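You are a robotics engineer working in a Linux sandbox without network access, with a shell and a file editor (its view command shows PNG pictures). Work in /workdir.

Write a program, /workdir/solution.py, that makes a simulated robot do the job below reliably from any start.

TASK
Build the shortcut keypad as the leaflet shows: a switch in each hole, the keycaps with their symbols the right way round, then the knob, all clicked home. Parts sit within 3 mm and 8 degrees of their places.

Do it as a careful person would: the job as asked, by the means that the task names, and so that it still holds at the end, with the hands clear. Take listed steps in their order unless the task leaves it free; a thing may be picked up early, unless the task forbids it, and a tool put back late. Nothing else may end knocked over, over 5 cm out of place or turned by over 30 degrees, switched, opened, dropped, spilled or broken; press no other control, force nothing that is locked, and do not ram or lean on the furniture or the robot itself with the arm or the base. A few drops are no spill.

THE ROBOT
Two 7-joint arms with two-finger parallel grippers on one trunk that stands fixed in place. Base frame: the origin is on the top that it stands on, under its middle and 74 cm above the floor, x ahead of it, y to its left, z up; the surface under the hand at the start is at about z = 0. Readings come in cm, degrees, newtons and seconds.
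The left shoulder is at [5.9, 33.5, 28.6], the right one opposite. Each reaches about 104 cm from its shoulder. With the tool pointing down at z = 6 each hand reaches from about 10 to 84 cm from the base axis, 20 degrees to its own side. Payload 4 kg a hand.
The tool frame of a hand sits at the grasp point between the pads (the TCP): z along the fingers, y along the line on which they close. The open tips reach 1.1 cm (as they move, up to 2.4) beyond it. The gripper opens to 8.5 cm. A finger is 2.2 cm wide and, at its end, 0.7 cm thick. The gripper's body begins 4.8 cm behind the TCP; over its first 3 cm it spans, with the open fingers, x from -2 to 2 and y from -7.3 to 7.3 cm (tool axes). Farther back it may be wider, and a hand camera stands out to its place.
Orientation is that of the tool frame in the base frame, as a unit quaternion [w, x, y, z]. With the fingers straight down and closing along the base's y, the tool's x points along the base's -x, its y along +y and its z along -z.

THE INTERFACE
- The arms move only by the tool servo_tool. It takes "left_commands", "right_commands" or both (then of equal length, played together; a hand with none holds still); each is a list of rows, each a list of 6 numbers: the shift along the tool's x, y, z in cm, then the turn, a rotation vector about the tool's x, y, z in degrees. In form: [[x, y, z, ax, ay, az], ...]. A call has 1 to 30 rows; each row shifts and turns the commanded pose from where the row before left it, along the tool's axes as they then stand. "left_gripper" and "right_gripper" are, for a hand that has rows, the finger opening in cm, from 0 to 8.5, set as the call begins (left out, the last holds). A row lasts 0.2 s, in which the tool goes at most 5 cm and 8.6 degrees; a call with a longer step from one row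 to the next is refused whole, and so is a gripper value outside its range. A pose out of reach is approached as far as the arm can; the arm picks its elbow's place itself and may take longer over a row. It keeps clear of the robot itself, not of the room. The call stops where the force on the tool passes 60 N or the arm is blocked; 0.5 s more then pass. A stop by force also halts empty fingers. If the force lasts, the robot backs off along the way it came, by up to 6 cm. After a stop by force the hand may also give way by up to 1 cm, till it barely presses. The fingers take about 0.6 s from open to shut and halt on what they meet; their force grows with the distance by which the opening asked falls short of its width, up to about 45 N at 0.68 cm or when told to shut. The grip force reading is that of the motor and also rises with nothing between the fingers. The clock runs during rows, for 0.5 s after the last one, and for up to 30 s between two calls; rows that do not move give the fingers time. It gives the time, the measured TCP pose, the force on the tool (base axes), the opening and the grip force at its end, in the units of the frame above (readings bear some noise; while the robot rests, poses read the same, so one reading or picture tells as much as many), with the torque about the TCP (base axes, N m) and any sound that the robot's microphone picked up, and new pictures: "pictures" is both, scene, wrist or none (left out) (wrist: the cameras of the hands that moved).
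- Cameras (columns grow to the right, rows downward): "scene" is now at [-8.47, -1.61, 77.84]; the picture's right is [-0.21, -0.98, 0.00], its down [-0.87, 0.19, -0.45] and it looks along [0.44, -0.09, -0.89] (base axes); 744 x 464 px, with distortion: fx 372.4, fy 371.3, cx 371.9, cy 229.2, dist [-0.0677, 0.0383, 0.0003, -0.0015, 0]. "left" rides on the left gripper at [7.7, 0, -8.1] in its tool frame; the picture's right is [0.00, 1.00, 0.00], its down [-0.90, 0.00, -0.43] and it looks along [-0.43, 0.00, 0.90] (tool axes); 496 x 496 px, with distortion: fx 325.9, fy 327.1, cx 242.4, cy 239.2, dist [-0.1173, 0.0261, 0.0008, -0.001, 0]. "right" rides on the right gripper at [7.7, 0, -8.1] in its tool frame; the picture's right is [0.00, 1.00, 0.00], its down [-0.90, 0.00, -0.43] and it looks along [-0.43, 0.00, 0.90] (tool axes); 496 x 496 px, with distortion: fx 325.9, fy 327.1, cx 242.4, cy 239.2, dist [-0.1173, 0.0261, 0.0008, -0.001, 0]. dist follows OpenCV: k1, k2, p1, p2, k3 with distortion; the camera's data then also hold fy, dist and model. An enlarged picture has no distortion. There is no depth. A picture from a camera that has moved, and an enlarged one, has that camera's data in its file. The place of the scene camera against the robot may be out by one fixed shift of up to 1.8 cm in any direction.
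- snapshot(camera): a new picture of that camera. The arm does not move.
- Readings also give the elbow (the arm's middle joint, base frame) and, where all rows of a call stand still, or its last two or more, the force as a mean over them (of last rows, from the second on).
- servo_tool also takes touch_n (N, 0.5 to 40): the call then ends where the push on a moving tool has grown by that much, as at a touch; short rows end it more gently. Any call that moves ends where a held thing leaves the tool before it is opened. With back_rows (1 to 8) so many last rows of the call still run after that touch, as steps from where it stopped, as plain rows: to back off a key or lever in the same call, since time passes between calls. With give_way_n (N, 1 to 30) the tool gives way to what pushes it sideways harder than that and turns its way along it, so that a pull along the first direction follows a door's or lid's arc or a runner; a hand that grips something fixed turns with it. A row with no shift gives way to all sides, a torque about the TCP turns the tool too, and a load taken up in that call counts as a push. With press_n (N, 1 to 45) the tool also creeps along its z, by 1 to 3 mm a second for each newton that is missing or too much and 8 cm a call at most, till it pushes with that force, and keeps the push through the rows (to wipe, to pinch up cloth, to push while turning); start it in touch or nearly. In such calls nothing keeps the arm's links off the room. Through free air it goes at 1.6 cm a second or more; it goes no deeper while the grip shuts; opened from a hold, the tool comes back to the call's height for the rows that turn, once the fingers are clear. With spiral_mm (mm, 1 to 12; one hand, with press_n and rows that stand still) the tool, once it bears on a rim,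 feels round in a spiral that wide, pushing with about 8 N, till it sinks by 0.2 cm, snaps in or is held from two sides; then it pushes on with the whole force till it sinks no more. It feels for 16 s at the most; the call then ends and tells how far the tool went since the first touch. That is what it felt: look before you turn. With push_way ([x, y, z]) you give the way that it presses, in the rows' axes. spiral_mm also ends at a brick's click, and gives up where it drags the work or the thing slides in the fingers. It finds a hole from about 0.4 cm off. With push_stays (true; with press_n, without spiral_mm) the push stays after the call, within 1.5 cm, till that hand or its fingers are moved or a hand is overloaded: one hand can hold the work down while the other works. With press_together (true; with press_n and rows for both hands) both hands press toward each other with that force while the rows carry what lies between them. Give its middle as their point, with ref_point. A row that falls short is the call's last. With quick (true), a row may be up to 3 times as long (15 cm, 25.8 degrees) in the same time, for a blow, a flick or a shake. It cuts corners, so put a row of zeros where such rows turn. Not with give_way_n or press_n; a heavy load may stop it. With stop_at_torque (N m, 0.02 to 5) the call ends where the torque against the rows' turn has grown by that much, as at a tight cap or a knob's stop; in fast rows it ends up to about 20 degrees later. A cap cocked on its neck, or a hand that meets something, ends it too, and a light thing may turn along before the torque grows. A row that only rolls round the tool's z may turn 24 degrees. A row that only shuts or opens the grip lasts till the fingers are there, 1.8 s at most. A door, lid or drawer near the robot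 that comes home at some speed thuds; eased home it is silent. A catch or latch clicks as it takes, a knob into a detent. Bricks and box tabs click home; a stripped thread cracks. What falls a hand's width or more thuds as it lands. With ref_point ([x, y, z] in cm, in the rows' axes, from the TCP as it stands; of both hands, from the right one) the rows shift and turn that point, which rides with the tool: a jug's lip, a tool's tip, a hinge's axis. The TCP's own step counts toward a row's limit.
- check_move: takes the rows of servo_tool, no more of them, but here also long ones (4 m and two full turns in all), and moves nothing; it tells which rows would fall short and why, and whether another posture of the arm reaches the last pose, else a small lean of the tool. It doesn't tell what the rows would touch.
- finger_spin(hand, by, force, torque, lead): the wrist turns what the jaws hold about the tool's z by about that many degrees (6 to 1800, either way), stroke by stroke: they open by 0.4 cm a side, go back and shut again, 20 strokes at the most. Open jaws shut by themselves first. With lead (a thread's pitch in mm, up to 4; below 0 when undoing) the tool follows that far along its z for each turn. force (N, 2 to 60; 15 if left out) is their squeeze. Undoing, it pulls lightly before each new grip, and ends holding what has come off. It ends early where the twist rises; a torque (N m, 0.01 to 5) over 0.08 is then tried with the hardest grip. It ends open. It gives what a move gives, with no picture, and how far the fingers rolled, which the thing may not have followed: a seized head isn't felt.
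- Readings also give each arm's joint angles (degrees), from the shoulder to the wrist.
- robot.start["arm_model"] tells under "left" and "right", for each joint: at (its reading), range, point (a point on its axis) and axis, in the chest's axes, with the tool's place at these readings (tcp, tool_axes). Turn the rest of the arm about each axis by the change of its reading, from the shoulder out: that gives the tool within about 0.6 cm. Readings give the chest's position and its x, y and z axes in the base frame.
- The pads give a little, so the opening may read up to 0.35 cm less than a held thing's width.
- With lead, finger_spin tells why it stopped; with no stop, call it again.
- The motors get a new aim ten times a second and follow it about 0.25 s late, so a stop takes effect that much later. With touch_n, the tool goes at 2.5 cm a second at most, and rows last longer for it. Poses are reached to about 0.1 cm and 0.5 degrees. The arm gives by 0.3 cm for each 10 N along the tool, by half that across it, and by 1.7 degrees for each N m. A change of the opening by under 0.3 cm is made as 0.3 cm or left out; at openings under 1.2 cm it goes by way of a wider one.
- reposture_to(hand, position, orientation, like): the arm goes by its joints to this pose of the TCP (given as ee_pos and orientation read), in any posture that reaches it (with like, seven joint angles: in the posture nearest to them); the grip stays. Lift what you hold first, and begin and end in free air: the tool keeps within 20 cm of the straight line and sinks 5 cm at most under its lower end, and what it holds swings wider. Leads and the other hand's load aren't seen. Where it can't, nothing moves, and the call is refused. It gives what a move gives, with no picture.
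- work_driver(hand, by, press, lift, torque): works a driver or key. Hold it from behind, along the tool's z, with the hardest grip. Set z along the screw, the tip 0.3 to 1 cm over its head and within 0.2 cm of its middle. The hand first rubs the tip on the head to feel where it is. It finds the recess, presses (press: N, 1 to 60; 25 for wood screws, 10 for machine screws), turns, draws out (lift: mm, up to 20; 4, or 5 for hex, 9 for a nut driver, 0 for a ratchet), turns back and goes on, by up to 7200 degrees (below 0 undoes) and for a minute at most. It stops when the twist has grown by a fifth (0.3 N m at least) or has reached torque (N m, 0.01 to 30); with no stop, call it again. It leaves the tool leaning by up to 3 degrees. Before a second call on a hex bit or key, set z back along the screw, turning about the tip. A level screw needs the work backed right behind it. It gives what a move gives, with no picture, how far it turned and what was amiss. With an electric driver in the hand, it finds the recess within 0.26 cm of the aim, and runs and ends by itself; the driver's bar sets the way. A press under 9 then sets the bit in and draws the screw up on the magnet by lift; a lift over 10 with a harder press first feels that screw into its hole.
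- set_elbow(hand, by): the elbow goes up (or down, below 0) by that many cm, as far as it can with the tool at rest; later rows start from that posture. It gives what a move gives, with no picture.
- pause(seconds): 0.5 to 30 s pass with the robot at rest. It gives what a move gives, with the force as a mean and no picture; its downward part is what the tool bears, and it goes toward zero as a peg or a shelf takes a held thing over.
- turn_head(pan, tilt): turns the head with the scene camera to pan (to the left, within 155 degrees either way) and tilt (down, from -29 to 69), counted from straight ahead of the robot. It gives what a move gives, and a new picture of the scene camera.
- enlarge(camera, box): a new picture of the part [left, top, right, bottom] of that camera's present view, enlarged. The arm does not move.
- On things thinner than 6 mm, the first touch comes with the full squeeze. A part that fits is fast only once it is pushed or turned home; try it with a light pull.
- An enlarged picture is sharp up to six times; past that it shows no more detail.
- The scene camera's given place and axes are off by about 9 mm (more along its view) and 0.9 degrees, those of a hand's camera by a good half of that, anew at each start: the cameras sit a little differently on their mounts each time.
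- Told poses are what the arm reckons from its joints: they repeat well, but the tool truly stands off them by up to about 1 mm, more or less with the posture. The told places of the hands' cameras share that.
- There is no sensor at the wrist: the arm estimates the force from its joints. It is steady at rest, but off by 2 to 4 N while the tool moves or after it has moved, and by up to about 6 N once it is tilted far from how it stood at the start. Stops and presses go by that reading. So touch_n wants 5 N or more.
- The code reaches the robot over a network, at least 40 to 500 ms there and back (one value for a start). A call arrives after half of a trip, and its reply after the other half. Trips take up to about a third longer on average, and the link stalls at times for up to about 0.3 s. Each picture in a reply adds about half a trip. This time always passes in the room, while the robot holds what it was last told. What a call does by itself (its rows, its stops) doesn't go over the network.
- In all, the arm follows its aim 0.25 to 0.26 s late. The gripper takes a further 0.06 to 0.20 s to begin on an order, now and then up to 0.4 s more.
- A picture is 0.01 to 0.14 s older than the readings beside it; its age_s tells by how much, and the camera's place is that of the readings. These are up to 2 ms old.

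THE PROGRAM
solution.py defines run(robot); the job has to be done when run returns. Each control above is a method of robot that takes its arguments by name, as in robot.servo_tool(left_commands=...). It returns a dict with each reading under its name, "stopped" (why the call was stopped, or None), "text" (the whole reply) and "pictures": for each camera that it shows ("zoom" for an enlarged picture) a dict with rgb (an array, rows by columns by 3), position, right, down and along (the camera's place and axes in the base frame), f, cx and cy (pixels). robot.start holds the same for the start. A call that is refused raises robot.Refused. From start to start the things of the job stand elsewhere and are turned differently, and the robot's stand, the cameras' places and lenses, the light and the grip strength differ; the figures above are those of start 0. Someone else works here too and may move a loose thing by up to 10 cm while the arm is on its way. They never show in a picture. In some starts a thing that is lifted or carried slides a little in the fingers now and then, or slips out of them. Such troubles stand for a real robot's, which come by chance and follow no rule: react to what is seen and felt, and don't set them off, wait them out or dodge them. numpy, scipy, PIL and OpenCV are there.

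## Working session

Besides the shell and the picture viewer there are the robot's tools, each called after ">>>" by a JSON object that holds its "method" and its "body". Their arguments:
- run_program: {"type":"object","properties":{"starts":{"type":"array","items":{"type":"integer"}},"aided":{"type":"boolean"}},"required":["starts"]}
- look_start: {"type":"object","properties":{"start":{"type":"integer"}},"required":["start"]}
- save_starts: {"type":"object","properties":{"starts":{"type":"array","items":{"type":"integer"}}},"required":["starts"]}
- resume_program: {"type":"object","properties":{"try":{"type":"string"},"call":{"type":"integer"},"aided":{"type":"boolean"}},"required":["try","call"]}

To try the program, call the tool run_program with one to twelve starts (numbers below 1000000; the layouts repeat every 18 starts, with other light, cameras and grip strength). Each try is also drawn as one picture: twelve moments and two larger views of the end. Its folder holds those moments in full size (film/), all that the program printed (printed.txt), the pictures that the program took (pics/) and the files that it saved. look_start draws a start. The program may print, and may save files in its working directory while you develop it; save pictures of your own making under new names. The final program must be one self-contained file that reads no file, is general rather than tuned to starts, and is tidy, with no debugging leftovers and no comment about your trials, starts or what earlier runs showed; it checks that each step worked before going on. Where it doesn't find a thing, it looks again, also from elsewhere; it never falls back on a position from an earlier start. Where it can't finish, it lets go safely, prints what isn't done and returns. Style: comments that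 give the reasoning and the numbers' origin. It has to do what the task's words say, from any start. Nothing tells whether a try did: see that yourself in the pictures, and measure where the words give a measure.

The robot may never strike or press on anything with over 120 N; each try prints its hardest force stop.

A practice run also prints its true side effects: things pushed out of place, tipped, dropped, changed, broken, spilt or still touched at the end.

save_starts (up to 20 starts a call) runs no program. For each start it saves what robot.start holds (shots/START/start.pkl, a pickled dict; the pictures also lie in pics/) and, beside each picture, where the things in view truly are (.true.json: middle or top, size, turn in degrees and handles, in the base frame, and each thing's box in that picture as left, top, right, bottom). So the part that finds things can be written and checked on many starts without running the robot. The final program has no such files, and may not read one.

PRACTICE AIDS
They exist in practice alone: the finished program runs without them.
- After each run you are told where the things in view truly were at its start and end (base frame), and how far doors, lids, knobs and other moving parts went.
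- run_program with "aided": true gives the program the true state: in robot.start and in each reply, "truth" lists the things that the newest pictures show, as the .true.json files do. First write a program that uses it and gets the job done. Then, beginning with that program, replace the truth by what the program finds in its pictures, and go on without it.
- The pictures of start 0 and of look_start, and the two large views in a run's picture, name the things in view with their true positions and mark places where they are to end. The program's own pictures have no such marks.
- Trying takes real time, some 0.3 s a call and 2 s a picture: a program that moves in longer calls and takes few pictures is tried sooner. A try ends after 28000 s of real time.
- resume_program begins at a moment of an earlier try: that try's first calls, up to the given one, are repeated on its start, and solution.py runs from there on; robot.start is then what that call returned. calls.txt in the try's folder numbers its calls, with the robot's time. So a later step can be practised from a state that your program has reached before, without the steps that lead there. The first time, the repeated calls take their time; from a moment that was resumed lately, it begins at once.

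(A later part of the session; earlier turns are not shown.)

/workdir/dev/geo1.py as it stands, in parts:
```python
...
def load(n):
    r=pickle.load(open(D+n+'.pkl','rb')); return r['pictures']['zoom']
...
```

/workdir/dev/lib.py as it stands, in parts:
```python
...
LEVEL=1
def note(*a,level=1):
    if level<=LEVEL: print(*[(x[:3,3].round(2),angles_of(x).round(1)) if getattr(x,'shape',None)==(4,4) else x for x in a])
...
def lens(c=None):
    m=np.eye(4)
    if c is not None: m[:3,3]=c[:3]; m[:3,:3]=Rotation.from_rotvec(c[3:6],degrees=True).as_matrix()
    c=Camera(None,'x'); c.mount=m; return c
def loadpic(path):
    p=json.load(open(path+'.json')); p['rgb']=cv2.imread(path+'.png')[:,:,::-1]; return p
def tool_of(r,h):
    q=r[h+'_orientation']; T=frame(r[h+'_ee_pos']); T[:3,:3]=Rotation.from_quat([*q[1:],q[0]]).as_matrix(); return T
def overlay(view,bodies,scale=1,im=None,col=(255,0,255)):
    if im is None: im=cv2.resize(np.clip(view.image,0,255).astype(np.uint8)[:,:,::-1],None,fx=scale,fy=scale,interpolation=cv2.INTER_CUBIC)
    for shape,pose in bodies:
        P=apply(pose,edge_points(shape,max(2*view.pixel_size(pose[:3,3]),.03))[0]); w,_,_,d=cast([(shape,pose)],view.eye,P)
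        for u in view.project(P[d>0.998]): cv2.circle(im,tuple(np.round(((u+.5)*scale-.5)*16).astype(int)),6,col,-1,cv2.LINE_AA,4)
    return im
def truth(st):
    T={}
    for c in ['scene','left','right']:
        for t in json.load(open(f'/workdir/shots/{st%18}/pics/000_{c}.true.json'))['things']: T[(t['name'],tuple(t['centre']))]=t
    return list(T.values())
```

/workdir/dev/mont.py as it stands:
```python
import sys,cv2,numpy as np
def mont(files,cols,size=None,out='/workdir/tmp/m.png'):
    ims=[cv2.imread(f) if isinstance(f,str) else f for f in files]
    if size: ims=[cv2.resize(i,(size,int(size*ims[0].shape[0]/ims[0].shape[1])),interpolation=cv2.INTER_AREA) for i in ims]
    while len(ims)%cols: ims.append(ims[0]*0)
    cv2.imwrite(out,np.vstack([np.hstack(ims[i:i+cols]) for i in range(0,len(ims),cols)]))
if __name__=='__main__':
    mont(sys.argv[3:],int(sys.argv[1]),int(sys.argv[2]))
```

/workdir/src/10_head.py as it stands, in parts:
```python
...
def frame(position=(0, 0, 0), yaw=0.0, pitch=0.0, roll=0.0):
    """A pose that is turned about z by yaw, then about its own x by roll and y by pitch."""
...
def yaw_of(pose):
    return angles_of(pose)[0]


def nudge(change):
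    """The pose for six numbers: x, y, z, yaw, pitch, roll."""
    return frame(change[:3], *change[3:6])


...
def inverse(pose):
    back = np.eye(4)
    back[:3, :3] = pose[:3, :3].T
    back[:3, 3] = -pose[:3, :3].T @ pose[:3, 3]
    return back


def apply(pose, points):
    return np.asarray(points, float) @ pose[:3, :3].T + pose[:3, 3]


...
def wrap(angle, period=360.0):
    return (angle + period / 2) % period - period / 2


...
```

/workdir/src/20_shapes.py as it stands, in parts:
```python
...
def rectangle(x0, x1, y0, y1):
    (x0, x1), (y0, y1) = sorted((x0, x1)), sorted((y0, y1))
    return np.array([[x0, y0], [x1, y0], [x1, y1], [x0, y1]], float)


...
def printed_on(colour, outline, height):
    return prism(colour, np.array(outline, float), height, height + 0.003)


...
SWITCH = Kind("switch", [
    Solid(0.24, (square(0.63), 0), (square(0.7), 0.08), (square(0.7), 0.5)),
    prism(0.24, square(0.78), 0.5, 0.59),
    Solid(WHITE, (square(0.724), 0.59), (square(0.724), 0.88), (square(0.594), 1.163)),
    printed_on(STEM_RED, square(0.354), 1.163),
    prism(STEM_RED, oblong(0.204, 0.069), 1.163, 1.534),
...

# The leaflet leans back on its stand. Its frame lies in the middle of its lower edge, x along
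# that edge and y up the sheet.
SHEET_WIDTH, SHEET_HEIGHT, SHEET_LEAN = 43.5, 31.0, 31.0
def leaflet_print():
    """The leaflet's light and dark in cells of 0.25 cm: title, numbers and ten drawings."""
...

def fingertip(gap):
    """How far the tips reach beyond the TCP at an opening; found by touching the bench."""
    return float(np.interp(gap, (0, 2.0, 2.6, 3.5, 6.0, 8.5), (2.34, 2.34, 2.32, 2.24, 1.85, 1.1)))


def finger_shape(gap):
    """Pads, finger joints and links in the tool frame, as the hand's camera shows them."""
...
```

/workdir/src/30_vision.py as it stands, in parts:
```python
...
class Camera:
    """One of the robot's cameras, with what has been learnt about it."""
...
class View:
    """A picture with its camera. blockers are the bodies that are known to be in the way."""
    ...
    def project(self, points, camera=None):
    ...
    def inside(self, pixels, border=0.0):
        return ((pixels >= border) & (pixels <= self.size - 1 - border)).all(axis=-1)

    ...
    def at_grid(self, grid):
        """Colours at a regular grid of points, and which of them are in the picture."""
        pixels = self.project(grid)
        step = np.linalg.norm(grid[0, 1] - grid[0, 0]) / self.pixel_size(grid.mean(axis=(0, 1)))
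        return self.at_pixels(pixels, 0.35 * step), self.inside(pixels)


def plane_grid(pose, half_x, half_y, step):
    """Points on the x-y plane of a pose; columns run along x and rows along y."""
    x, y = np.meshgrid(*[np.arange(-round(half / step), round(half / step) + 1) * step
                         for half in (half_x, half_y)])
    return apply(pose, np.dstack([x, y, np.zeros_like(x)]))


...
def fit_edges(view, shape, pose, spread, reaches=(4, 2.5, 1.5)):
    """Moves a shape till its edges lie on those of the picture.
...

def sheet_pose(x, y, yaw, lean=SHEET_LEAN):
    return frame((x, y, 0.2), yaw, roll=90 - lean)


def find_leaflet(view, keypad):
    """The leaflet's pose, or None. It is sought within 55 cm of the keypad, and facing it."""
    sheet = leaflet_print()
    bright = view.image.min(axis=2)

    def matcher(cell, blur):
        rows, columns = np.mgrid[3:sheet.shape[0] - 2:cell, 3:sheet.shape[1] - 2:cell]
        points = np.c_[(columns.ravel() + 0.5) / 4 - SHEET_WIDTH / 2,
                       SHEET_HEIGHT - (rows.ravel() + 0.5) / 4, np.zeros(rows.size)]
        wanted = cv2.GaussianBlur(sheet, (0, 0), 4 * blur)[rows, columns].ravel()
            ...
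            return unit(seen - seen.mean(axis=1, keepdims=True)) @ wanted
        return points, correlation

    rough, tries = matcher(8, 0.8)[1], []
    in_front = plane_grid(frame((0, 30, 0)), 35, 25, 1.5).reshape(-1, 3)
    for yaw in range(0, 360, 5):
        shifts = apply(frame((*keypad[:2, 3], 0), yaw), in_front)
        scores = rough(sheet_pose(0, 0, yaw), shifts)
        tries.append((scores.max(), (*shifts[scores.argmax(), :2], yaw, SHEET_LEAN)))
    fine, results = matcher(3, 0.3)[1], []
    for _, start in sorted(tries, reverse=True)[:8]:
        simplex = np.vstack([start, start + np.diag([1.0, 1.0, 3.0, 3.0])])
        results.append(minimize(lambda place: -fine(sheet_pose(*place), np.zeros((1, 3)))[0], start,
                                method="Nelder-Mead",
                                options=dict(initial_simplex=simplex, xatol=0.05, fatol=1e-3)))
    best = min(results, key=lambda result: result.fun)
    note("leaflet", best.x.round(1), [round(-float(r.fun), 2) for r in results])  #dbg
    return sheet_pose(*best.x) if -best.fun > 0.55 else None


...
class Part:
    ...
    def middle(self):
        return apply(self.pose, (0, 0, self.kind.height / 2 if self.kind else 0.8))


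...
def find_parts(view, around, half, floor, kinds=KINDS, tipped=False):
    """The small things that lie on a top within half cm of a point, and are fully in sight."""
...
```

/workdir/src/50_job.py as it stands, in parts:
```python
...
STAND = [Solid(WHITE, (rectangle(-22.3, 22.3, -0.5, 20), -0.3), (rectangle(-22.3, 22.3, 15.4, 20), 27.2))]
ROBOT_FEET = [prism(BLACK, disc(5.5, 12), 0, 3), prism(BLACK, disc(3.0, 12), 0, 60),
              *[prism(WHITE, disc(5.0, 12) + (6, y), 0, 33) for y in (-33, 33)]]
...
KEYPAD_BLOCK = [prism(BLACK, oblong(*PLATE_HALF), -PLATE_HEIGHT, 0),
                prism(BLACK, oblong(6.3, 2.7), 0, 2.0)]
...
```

View /workdir/tmp/m.png

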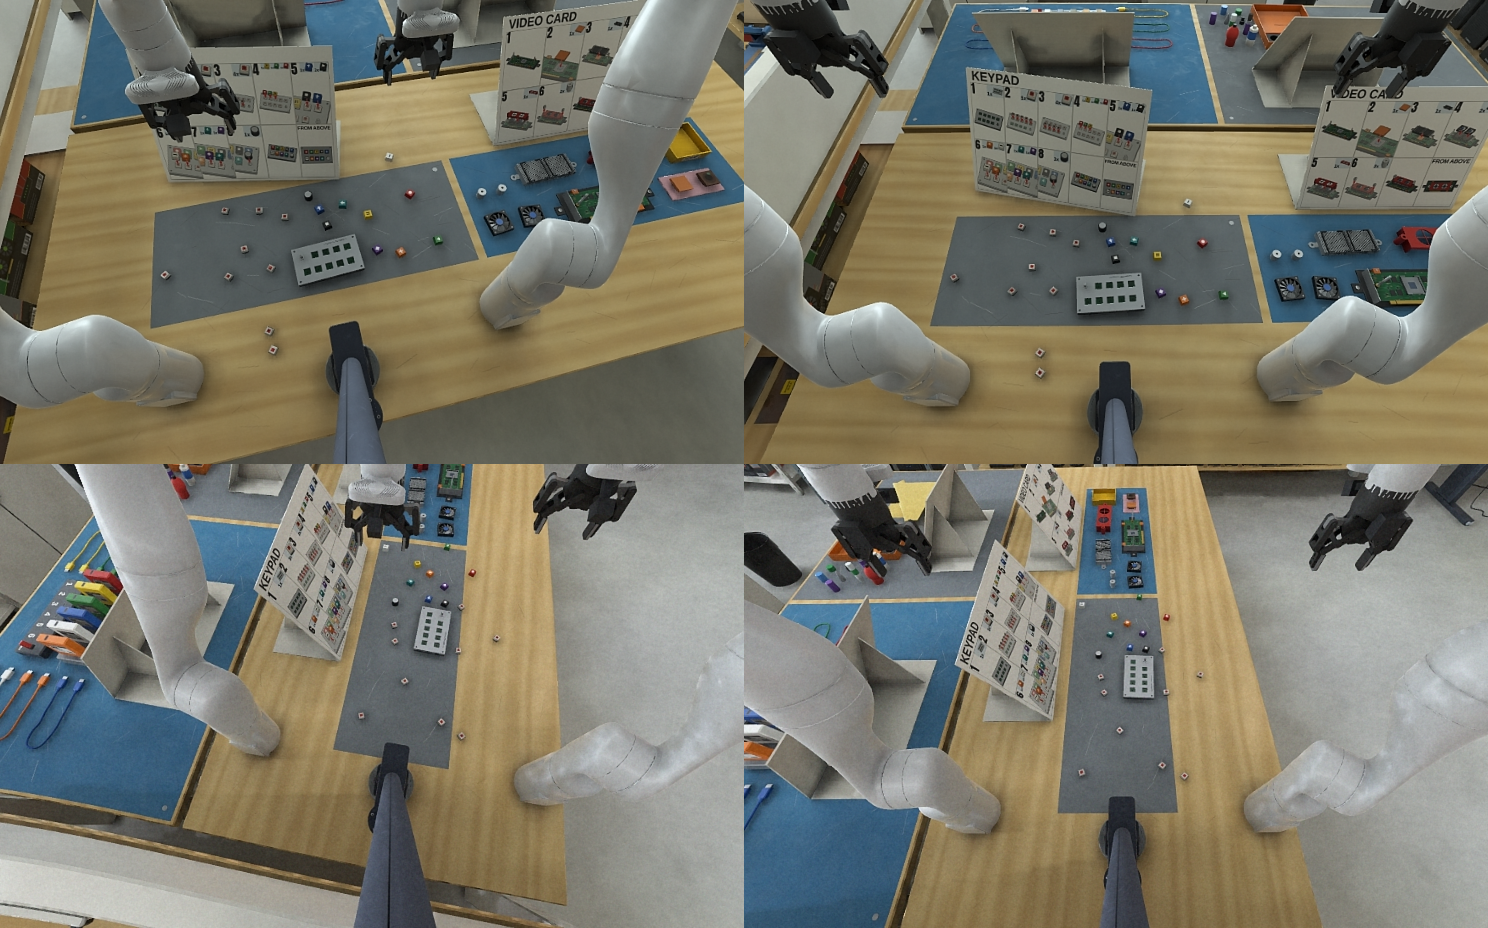

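```bash
cd /workdir && cat >> dev/lib.py <<'E'
import re
def cams(run):
    C={}
    for l in open(run+'/log.txt'):
        m=re.search(r'calibrate (\w+) \d+ \[(.*?)\] rms px \S+ \[(.*?)\] (\S+)',l)
        if m:
            c=Camera(None,m[1]); c.mount=nudge(np.array(m[2].split(),float)); c.tint=np.array(m[3].split(),float); c.zero=float(m[4]); C[m[1]]=c
        m=re.search(r'  keypad \((.*?)\|(.*?)\)',l)
        if m and 'K' not in C or m and 'scene' not in C: C['K']=frame(np.array(m[1].split(),float),float(m[2].split()[0]))
    return C
E
cat > dev/t4.py <<'E'
exec(open('dev/lib.py').read())
ims=[]
for run,sh,box in (('runs/009_start0',(48,15.5,258.3,33.8),(50,230,200,440)),('runs/009_start1',(51,18.1,1,28.5),(60,280,160,400))):
    C=cams(run); v=View(loadpic(run+'/pics/007_scene'),C['scene'])
    s=sheet_pose(*sh)
    im=overlay(v,[([printed_on(1,rectangle(-SHEET_WIDTH/2,SHEET_WIDTH/2,0,SHEET_HEIGHT),0)],s)],3)
    ims.append(cv2.resize(im[box[0]*3:box[1]*3,box[2]*3:box[3]*3],(720,600)))
    g=plane_grid(s@frame((0,15.5,0)),24,20,1/15); t=v.at_grid(g)[0][::-1,:,::-1].clip(0,255).astype(np.uint8).copy()
    p=(leaflet_print()*255).astype(np.uint8); p=cv2.resize(p,(652,465),interpolation=cv2.INTER_NEAREST); e=cv2.Canny(p,30,60)
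    t[68:533,34:686][e>0]=(0,0,255); cv2.rectangle(t,(34,68),(686,533),(0,0,255)); ims.append(t[:600,:720])
mont(ims,2,640)
E
python dev/t4.py
```

```text
(no output)
```

View /workdir/tmp/m.png

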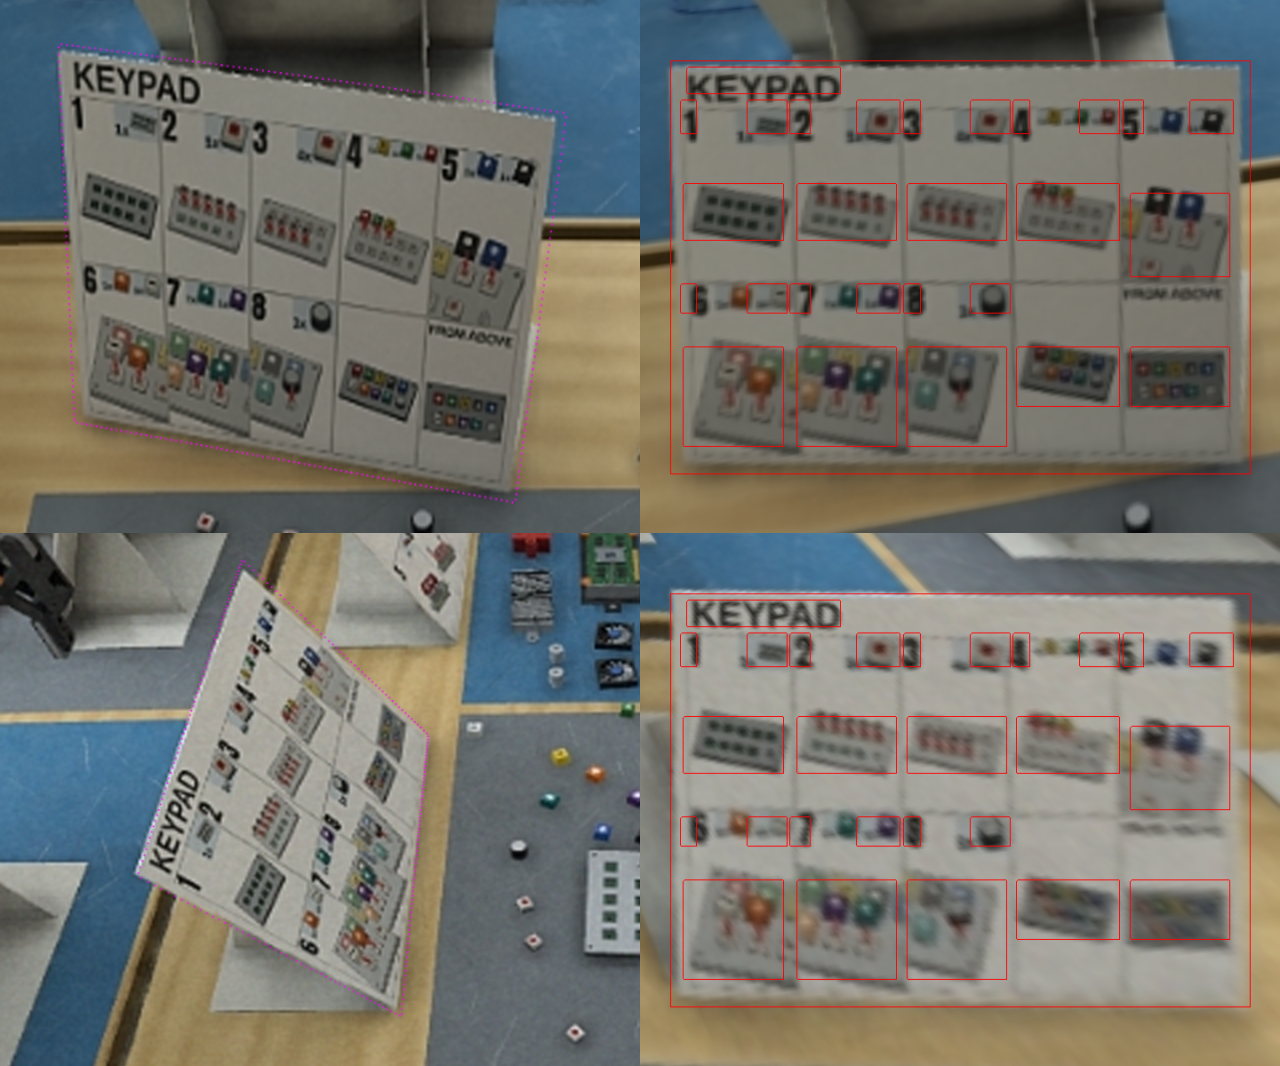

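```bash
cd /workdir && python - <<'E'
s=open('src/20_shapes.py').read()
old=s[s.index("# The leaflet leans back"):s.index("def fingertip")]
new='''# The leaflet, an A3 sheet, leans back on its stand. Its frame lies in the middle of its lower
# edge, x along that edge and y up the sheet.
SHEET_WIDTH, SHEET_HEIGHT, SHEET_LEAN = 42.0, 29.7, 30.0


def leaflet_print():
    """The leaflet's light and dark in cells of 0.25 cm: title, numbers and ten drawings."""
    marks = [(1.0, 12.3, 0.5, 2.6, 0.55)]
    spans = [(8.9, 13.1)] * 4 + [(9.5, 15.9)] + [(20.8, 28.4)] * 3 + [(21.0, 25.4)] * 2
    greys = [0.45, 0.75, 0.75, 0.75, 0.72, 0.72, 0.7, 0.7, 0.5, 0.5]
    for panel, (span, grey) in enumerate(zip(spans, greys)):
        left, top = 0.7 + 8.15 * (panel % 5), 3.0 + 13.3 * (panel // 5)
        marks.append((left + 0.4, left + 7.7, *span, grey))
        if panel < 8:
            marks.append((left, left + 1.4, top, top + 2.4, 0.4))
            marks.append((left + 4.8, left + 7.7, top, top + 2.4, 0.7))
    sheet = np.ones((int(4 * SHEET_HEIGHT), int(4 * SHEET_WIDTH)), np.float32)
    for *box, grey in marks:
        left, right, top, bottom = (round(4 * value) for value in box)
        sheet[top:bottom, left:right] = grey
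    return sheet


'''
s=s.replace(old,new); open('src/20_shapes.py','w').write(s)
E
cat > dev/t4.py <<'E'
exec(open('dev/lib.py').read())
for run in ('runs/009_start0','runs/009_start1'):
    C=cams(run); v=View(loadpic(run+'/pics/007_scene'),C['scene'])
    s=find_leaflet(v,C['K'])
    sh=[printed_on(1,rectangle(-21,21,0,29.7),0)]
    p,sup=fit_edges(v,sh,s,(2,2,2,3,3,3),(5,3,1.5)); note(s,p,sup)
E
python dev/t4.py
```

```text
leaflet [ 49.3  15.6 258.   31.1] [0.77, 0.77, 0.77, 0.77, 0.55, 0.55, 0.36, 0.28]
(array([49.27, 15.63,  0.2 ]), array([-102. ,    0. ,   58.9])) (array([48.14, 15.26,  1.28]), array([-101.3,   -1. ,   58.9])) 0.9893617021276596
leaflet [51.5 18.6  0.1 30.2] [0.78, 0.78, 0.78, 0.36, 0.45, 0.36, 0.37, 0.27]
(array([51.54, 18.57,  0.2 ]), array([ 0.1,  0. , 59.8])) (array([50.39, 18.02,  1.49]), array([-0.3,  0.8, 59.6])) 0.9936305732484076
```

```bash
cd /workdir && cat > dev/t4.py <<'E'
exec(open('dev/lib.py').read())
sh=[printed_on(1,rectangle(-21,21,0,29.7),0)]
ims=[]
for run,A,B in (('runs/009_start0',(49.27,15.63,-102,58.9),(48.14,15.26,1.28,-101.3,-1,58.9)),('runs/009_start1',(51.54,18.57,0.1,59.8),(50.39,18.02,1.49,-.3,.8,59.6))):
    C=cams(run); a=frame((*A[:2],.2),A[2],0,A[3]); b=nudge(np.array(B))
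    for f in sorted(glob.glob(run+'/pics/*_left.png')):
        v=View(loadpic(f[:-4]),C['left'])
        P=apply(a,[(x,0,0) for x in range(-20,21,2)]); n=v.inside(v.project(P)).sum()
        if n>4:
            im=overlay(v,[(sh,a)]); im=overlay(v,[(sh,b)],im=im,col=(0,255,0)); ims.append(im)
mont(ims[:6],3,496)
E
python dev/t4.py
```

```text
(no output)
```

View /workdir/tmp/m.png

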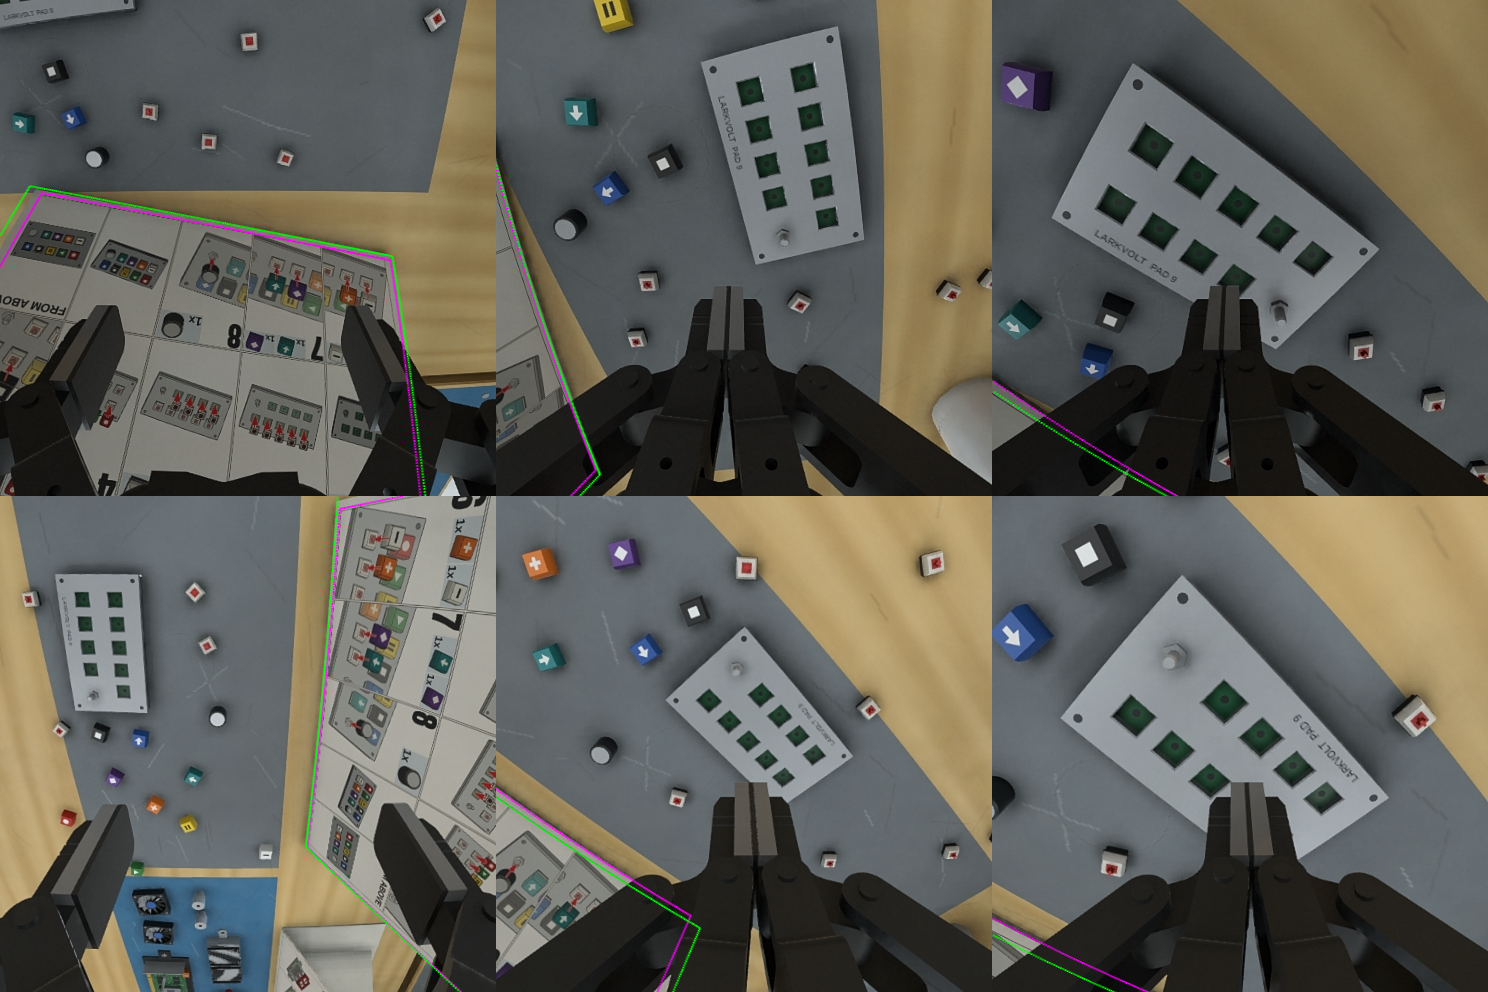

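```bash
cd /workdir && python - <<'E'
s=open('src/30_vision.py').read()
s=s.replace('''def sheet_pose(x, y, yaw, lean=SHEET_LEAN):
    return frame((x, y, 0.2), yaw, roll=90 - lean)''','''def sheet_pose(x, y, yaw):
    return frame((x, y, 0.2), yaw, roll=90 - SHEET_LEAN)''')
s=s.replace("(*shifts[scores.argmax(), :2], yaw, SHEET_LEAN)","(*shifts[scores.argmax(), :2], yaw)")
s=s.replace("np.diag([1.0, 1.0, 3.0, 3.0])","np.diag([1.0, 1.0, 3.0])")
s=s.replace('''    """The leaflet's pose, or None. It is sought within 55 cm of the keypad, and facing it."""''','''    """The pose of the leaflet's stand, or None. It is sought facing the keypad, within 55 cm."""''')
s=s.replace("    return sheet_pose(*best.x) if -best.fun > 0.55 else None","    return frame((*best.x[:2], 0), best.x[2]) if -best.fun > 0.58 else None")
open('src/30_vision.py','w').write(s)
E
cat > dev/t5.py <<'E'
exec(open('dev/lib.py').read())
def check(st,parts):
    T=[t for t in truth(st) if t['name']!='shortcut keypad']; out=[]
    for p in parts:
        d=[np.hypot(*(np.array(t['centre'])-p.middle)[:2]) for t in T]; t=T[int(np.argmin(d))]
        if p.kind is None:
            if min(d)<1.5: out.append('MISS %s'%t['name'])
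            continue
        if min(d)<1.8: out.append('%s%s %.2f d%.1f y%.0f'%('' if t['name'] in(p.kind.name,) or t['name']=='key mechanism' and p.kind is SWITCH else 'WRONG ',p.kind.name[:3],p.score,min(d),wrap(yaw_of(p.pose)-t['yaw'],360/p.kind.symmetry)))
        else: out.append('?%s %.2f (%.0f,%.0f)'%(p.kind.name[:3],p.score,*p.middle[:2]))
    return ', '.join(out)+' +%d unk'%sum(p.kind is None for p in parts)
if __name__=='__main__':
  for run in sys.argv[1:]:
    st=int(run.split('start')[1]); C=cams(run)
    v=View(loadpic(glob.glob(run+'/pics/00[1-9]_scene.png')[0][:-4]),C['scene']); stand=find_leaflet(v,C['K'])
    B=[(STAND,stand),(ROBOT_FEET,np.eye(4)),(KEYPAD_BLOCK[:1],C['K'])]
    Z=sorted(glob.glob(run+'/pics/*_zoom.png'))[1:10]
    for f,(x,y) in zip(Z,itertools.product((12, 42, 70), (-30, 0, 28))):
        t=time.time(); v=View(loadpic(f[:-4]),C['scene'],B)
        print(x,y,check(st,find_parts(v,np.array([x,y,.8]),15,0)),'%.1fs'%(time.time()-t))
    for f in sorted(glob.glob(run+'/pics/*_left.png'))[2:6]:
        v=View(loadpic(f[:-4]),C['left']); T=v.told@inverse(View(loadpic(run+'/pics/000_left'),lens()).told)@tool_of(pickle.load(open(f'shots/{st%18}/start.pkl','rb')),'left')
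        v.blockers=B+[(finger_shape(0),T)]; t=time.time()
        print('wrist',check(st,find_parts(v,T[:3,3],14,0)),'%.1fs'%(time.time()-t))
E
python dev/t5.py runs/009_start0 runs/009_start1
```

```text
leaflet [ 49.4  15.5 257.8] [0.76, 0.76, 0.76, 0.76, 0.54, 0.54, 0.35, 0.28]
12 -30 ?ora 0.79 (22,-15), gre 0.76 d0.2 y-1 +12 unk 1.1s
12 0 swi 0.64 d0.1 y-4, MISS key mechanism, MISS key mechanism +2 unk 0.2s
12 28 MISS key mechanism, swi 0.61 d0.1 y-5, swi 0.62 d0.1 y-4, MISS key mechanism +4 unk 0.3s
42 -30 red 0.76 d0.1 y5, ?whi 0.59 (33,-44), ?whi 0.60 (33,-38), whi 0.66 d0.1 y2 +9 unk 0.9s
42 0 yel 0.72 d0.1 y-1, ?kno 0.89 (41,3), blu 0.79 d0.1 y-4, ?tea 0.74 (37,-5), swi 0.65 d0.1 y-6, swi 0.66 d0.1 y4 +3 unk 0.6s
42 28 swi 0.62 d0.0 y-10, swi 0.61 d0.1 y-5, swi 0.65 d0.1 y4, swi 0.67 d0.2 y5 +6 unk 0.5s
70 -30  +6 unk 0.4s
70 0  +1 unk 0.1s
70 28  +0 unk 0.1s
wrist bla 0.81 d0.1 y3, ?pur 0.77 (24,-10) +0 unk 0.1s
wrist bla 0.80 d0.1 y3, ?pur 0.77 (24,-10) +1 unk 0.2s
wrist ?ora 0.77 (22,-15), yel 0.76 d0.1 y-1, bla 0.83 d0.1 y3, blu 0.77 d0.1 y-4, ?tea 0.73 (37,-5), ?pur 0.82 (24,-10) +0 unk 0.4s
wrist ?kno 0.91 (41,3), bla 0.82 d0.1 y3, blu 0.79 d0.0 y-4, ?tea 0.74 (37,-5), swi 0.66 d0.1 y-4, swi 0.65 d0.1 y-6 +1 unk 0.4s
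leaflet [51.5 18.6  0.1] [0.78, 0.78, 0.78, 0.35, 0.44, 0.35, 0.35, 0.27]
12 -30 MISS key mechanism +3 unk 0.2s
12 0 swi 0.62 d0.2 y-6 +2 unk 0.2s
12 28  +3 unk 0.2s
42 -30 swi 0.59 d0.3 y-3 +0 unk 0.1s
42 0 ?kno 0.90 (52,6), bla 0.80 d0.2 y-5, blu 0.81 d0.3 y-2, swi 0.71 d0.2 y3, swi 0.67 d0.2 y-1, swi 0.65 d0.4 y2 +0 unk 0.3s
42 28  +0 unk 0.0s
70 -30 red 0.81 d0.3 y-8 +0 unk 0.1s
70 0 ?ora 0.85 (64,-3), yel 0.82 d0.3 y7, gre 0.58 d0.3 y-7, ?whi 0.63 (84,2), ?tea 0.79 (60,3), ?pur 0.80 (60,-7), whi 0.69 d0.3 y4 +12 unk 1.7s
70 28  +4 unk 0.3s
wrist blu 0.79 d0.3 y-2, bla 0.79 d0.3 y-5, swi 0.69 d0.2 y-1 +0 unk 0.2s
wrist bla 0.83 d0.2 y-5 +1 unk 0.1s
wrist bla 0.81 d0.2 y-5, blu 0.76 d0.3 y-2, swi 0.64 d0.3 y2, swi 0.61 d0.3 y-3 +0 unk 0.2s
wrist ?kno 0.89 (52,6), ?tea 0.76 (60,3), ?pur 0.77 (60,-7), bla 0.80 d0.2 y-5, blu 0.77 d0.3 y-2, swi 0.65 d0.3 y2, swi 0.63 d0.2 y-1, swi 0.69 d0.2 y2 +0 unk 0.4s
```

```bash
cd /workdir && cat > dev/t5b.py <<'E'
exec(open('dev/lib.py').read())
run='runs/009_start0'; C=cams(run); LEVEL=2
B=[(ROBOT_FEET,np.eye(4)),(KEYPAD_BLOCK[:1],C['K'])]
Z=sorted(glob.glob(run+'/pics/*_zoom.png'))[1:10]
v=View(loadpic(Z[4][:-4]),C['scene'],B)
find_parts(v,np.array([42,0,.8]),15,0)
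mont([Z[4],Z[1],Z[3],Z[0]],2,744)
E
python dev/t5b.py
```

```text
   blot [ 32.7 -10.    0.8] 0.65 [('yellow', 0.72), ('white ', 0.22), ('switch', 0.16)]
   blot [40.7  2.7  0.8] 0.63 [('knob', 0.89), ('white ', 0.26), ('switch', 0.25)]
   blot [36.3  0.6  0.8] 0.57 [('blue k', 0.79), ('black ', 0.18), ('knob', 0.15)]
   blot [36.3 -4.8  0.8] 0.56 [('teal k', 0.74), ('knob', 0.3), ('black ', 0.17)]
   blot [53.1  3.3  0.8] 0.52 [('white ', 0.03)]
   blot [53.7 -4.6  0.8] 0.49 [('white ', 0.53), ('switch', 0.37), ('blue k', 0.21)]
   blot [36.5  8.7  0.8] 0.48 [('switch', 0.65), ('white ', 0.41), ('knob', 0.06)]
   blot [39.5 14.4  0.8] 0.48 [('switch', 0.66), ('white ', 0.42), ('knob', 0.03)]
   blot [50.  -4.2  0.8] 0.46 [('white ', 0.55), ('switch', 0.33)]
   blot [54.8  7.2  0.8] 0.45 [('white ', 0.28), ('switch', 0.1), ('yellow', 0.08)]
   blot [55.8  5.8  0.8] 0.44 [('white ', 0.26), ('switch', 0.1), ('yellow', 0.02)]
   blot [51.3  1.8  0.8] 0.43 [('white ', 0.3), ('switch', 0.1)]
   blot [54.2  1.   0.8] 0.42 [('white ', 0.25), ('switch', 0.06)]
   blot [44.1 -4.   0.8] 0.4 [('white ', 0.07)]
   blot [48.1 14.7  0.8] 0.39 [('white ', 0.04)]
   blot [51.6  0.   0.8] 0.38 [('white ', 0.16)]
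   blot [45.4  3.8  0.8] 0.38 []
   blot [54.7 10.4  0.8] 0.37 [('white ', 0.43), ('switch', 0.34)]
   blot [50.5 14.8  0.8] 0.36 [('white ', 0.29), ('switch', 0.09)]
   blot [46.7  8.8  0.8] 0.34 [('white ', 0.04)]
   blot [55.7 12.4  0.8] 0.34 []
```

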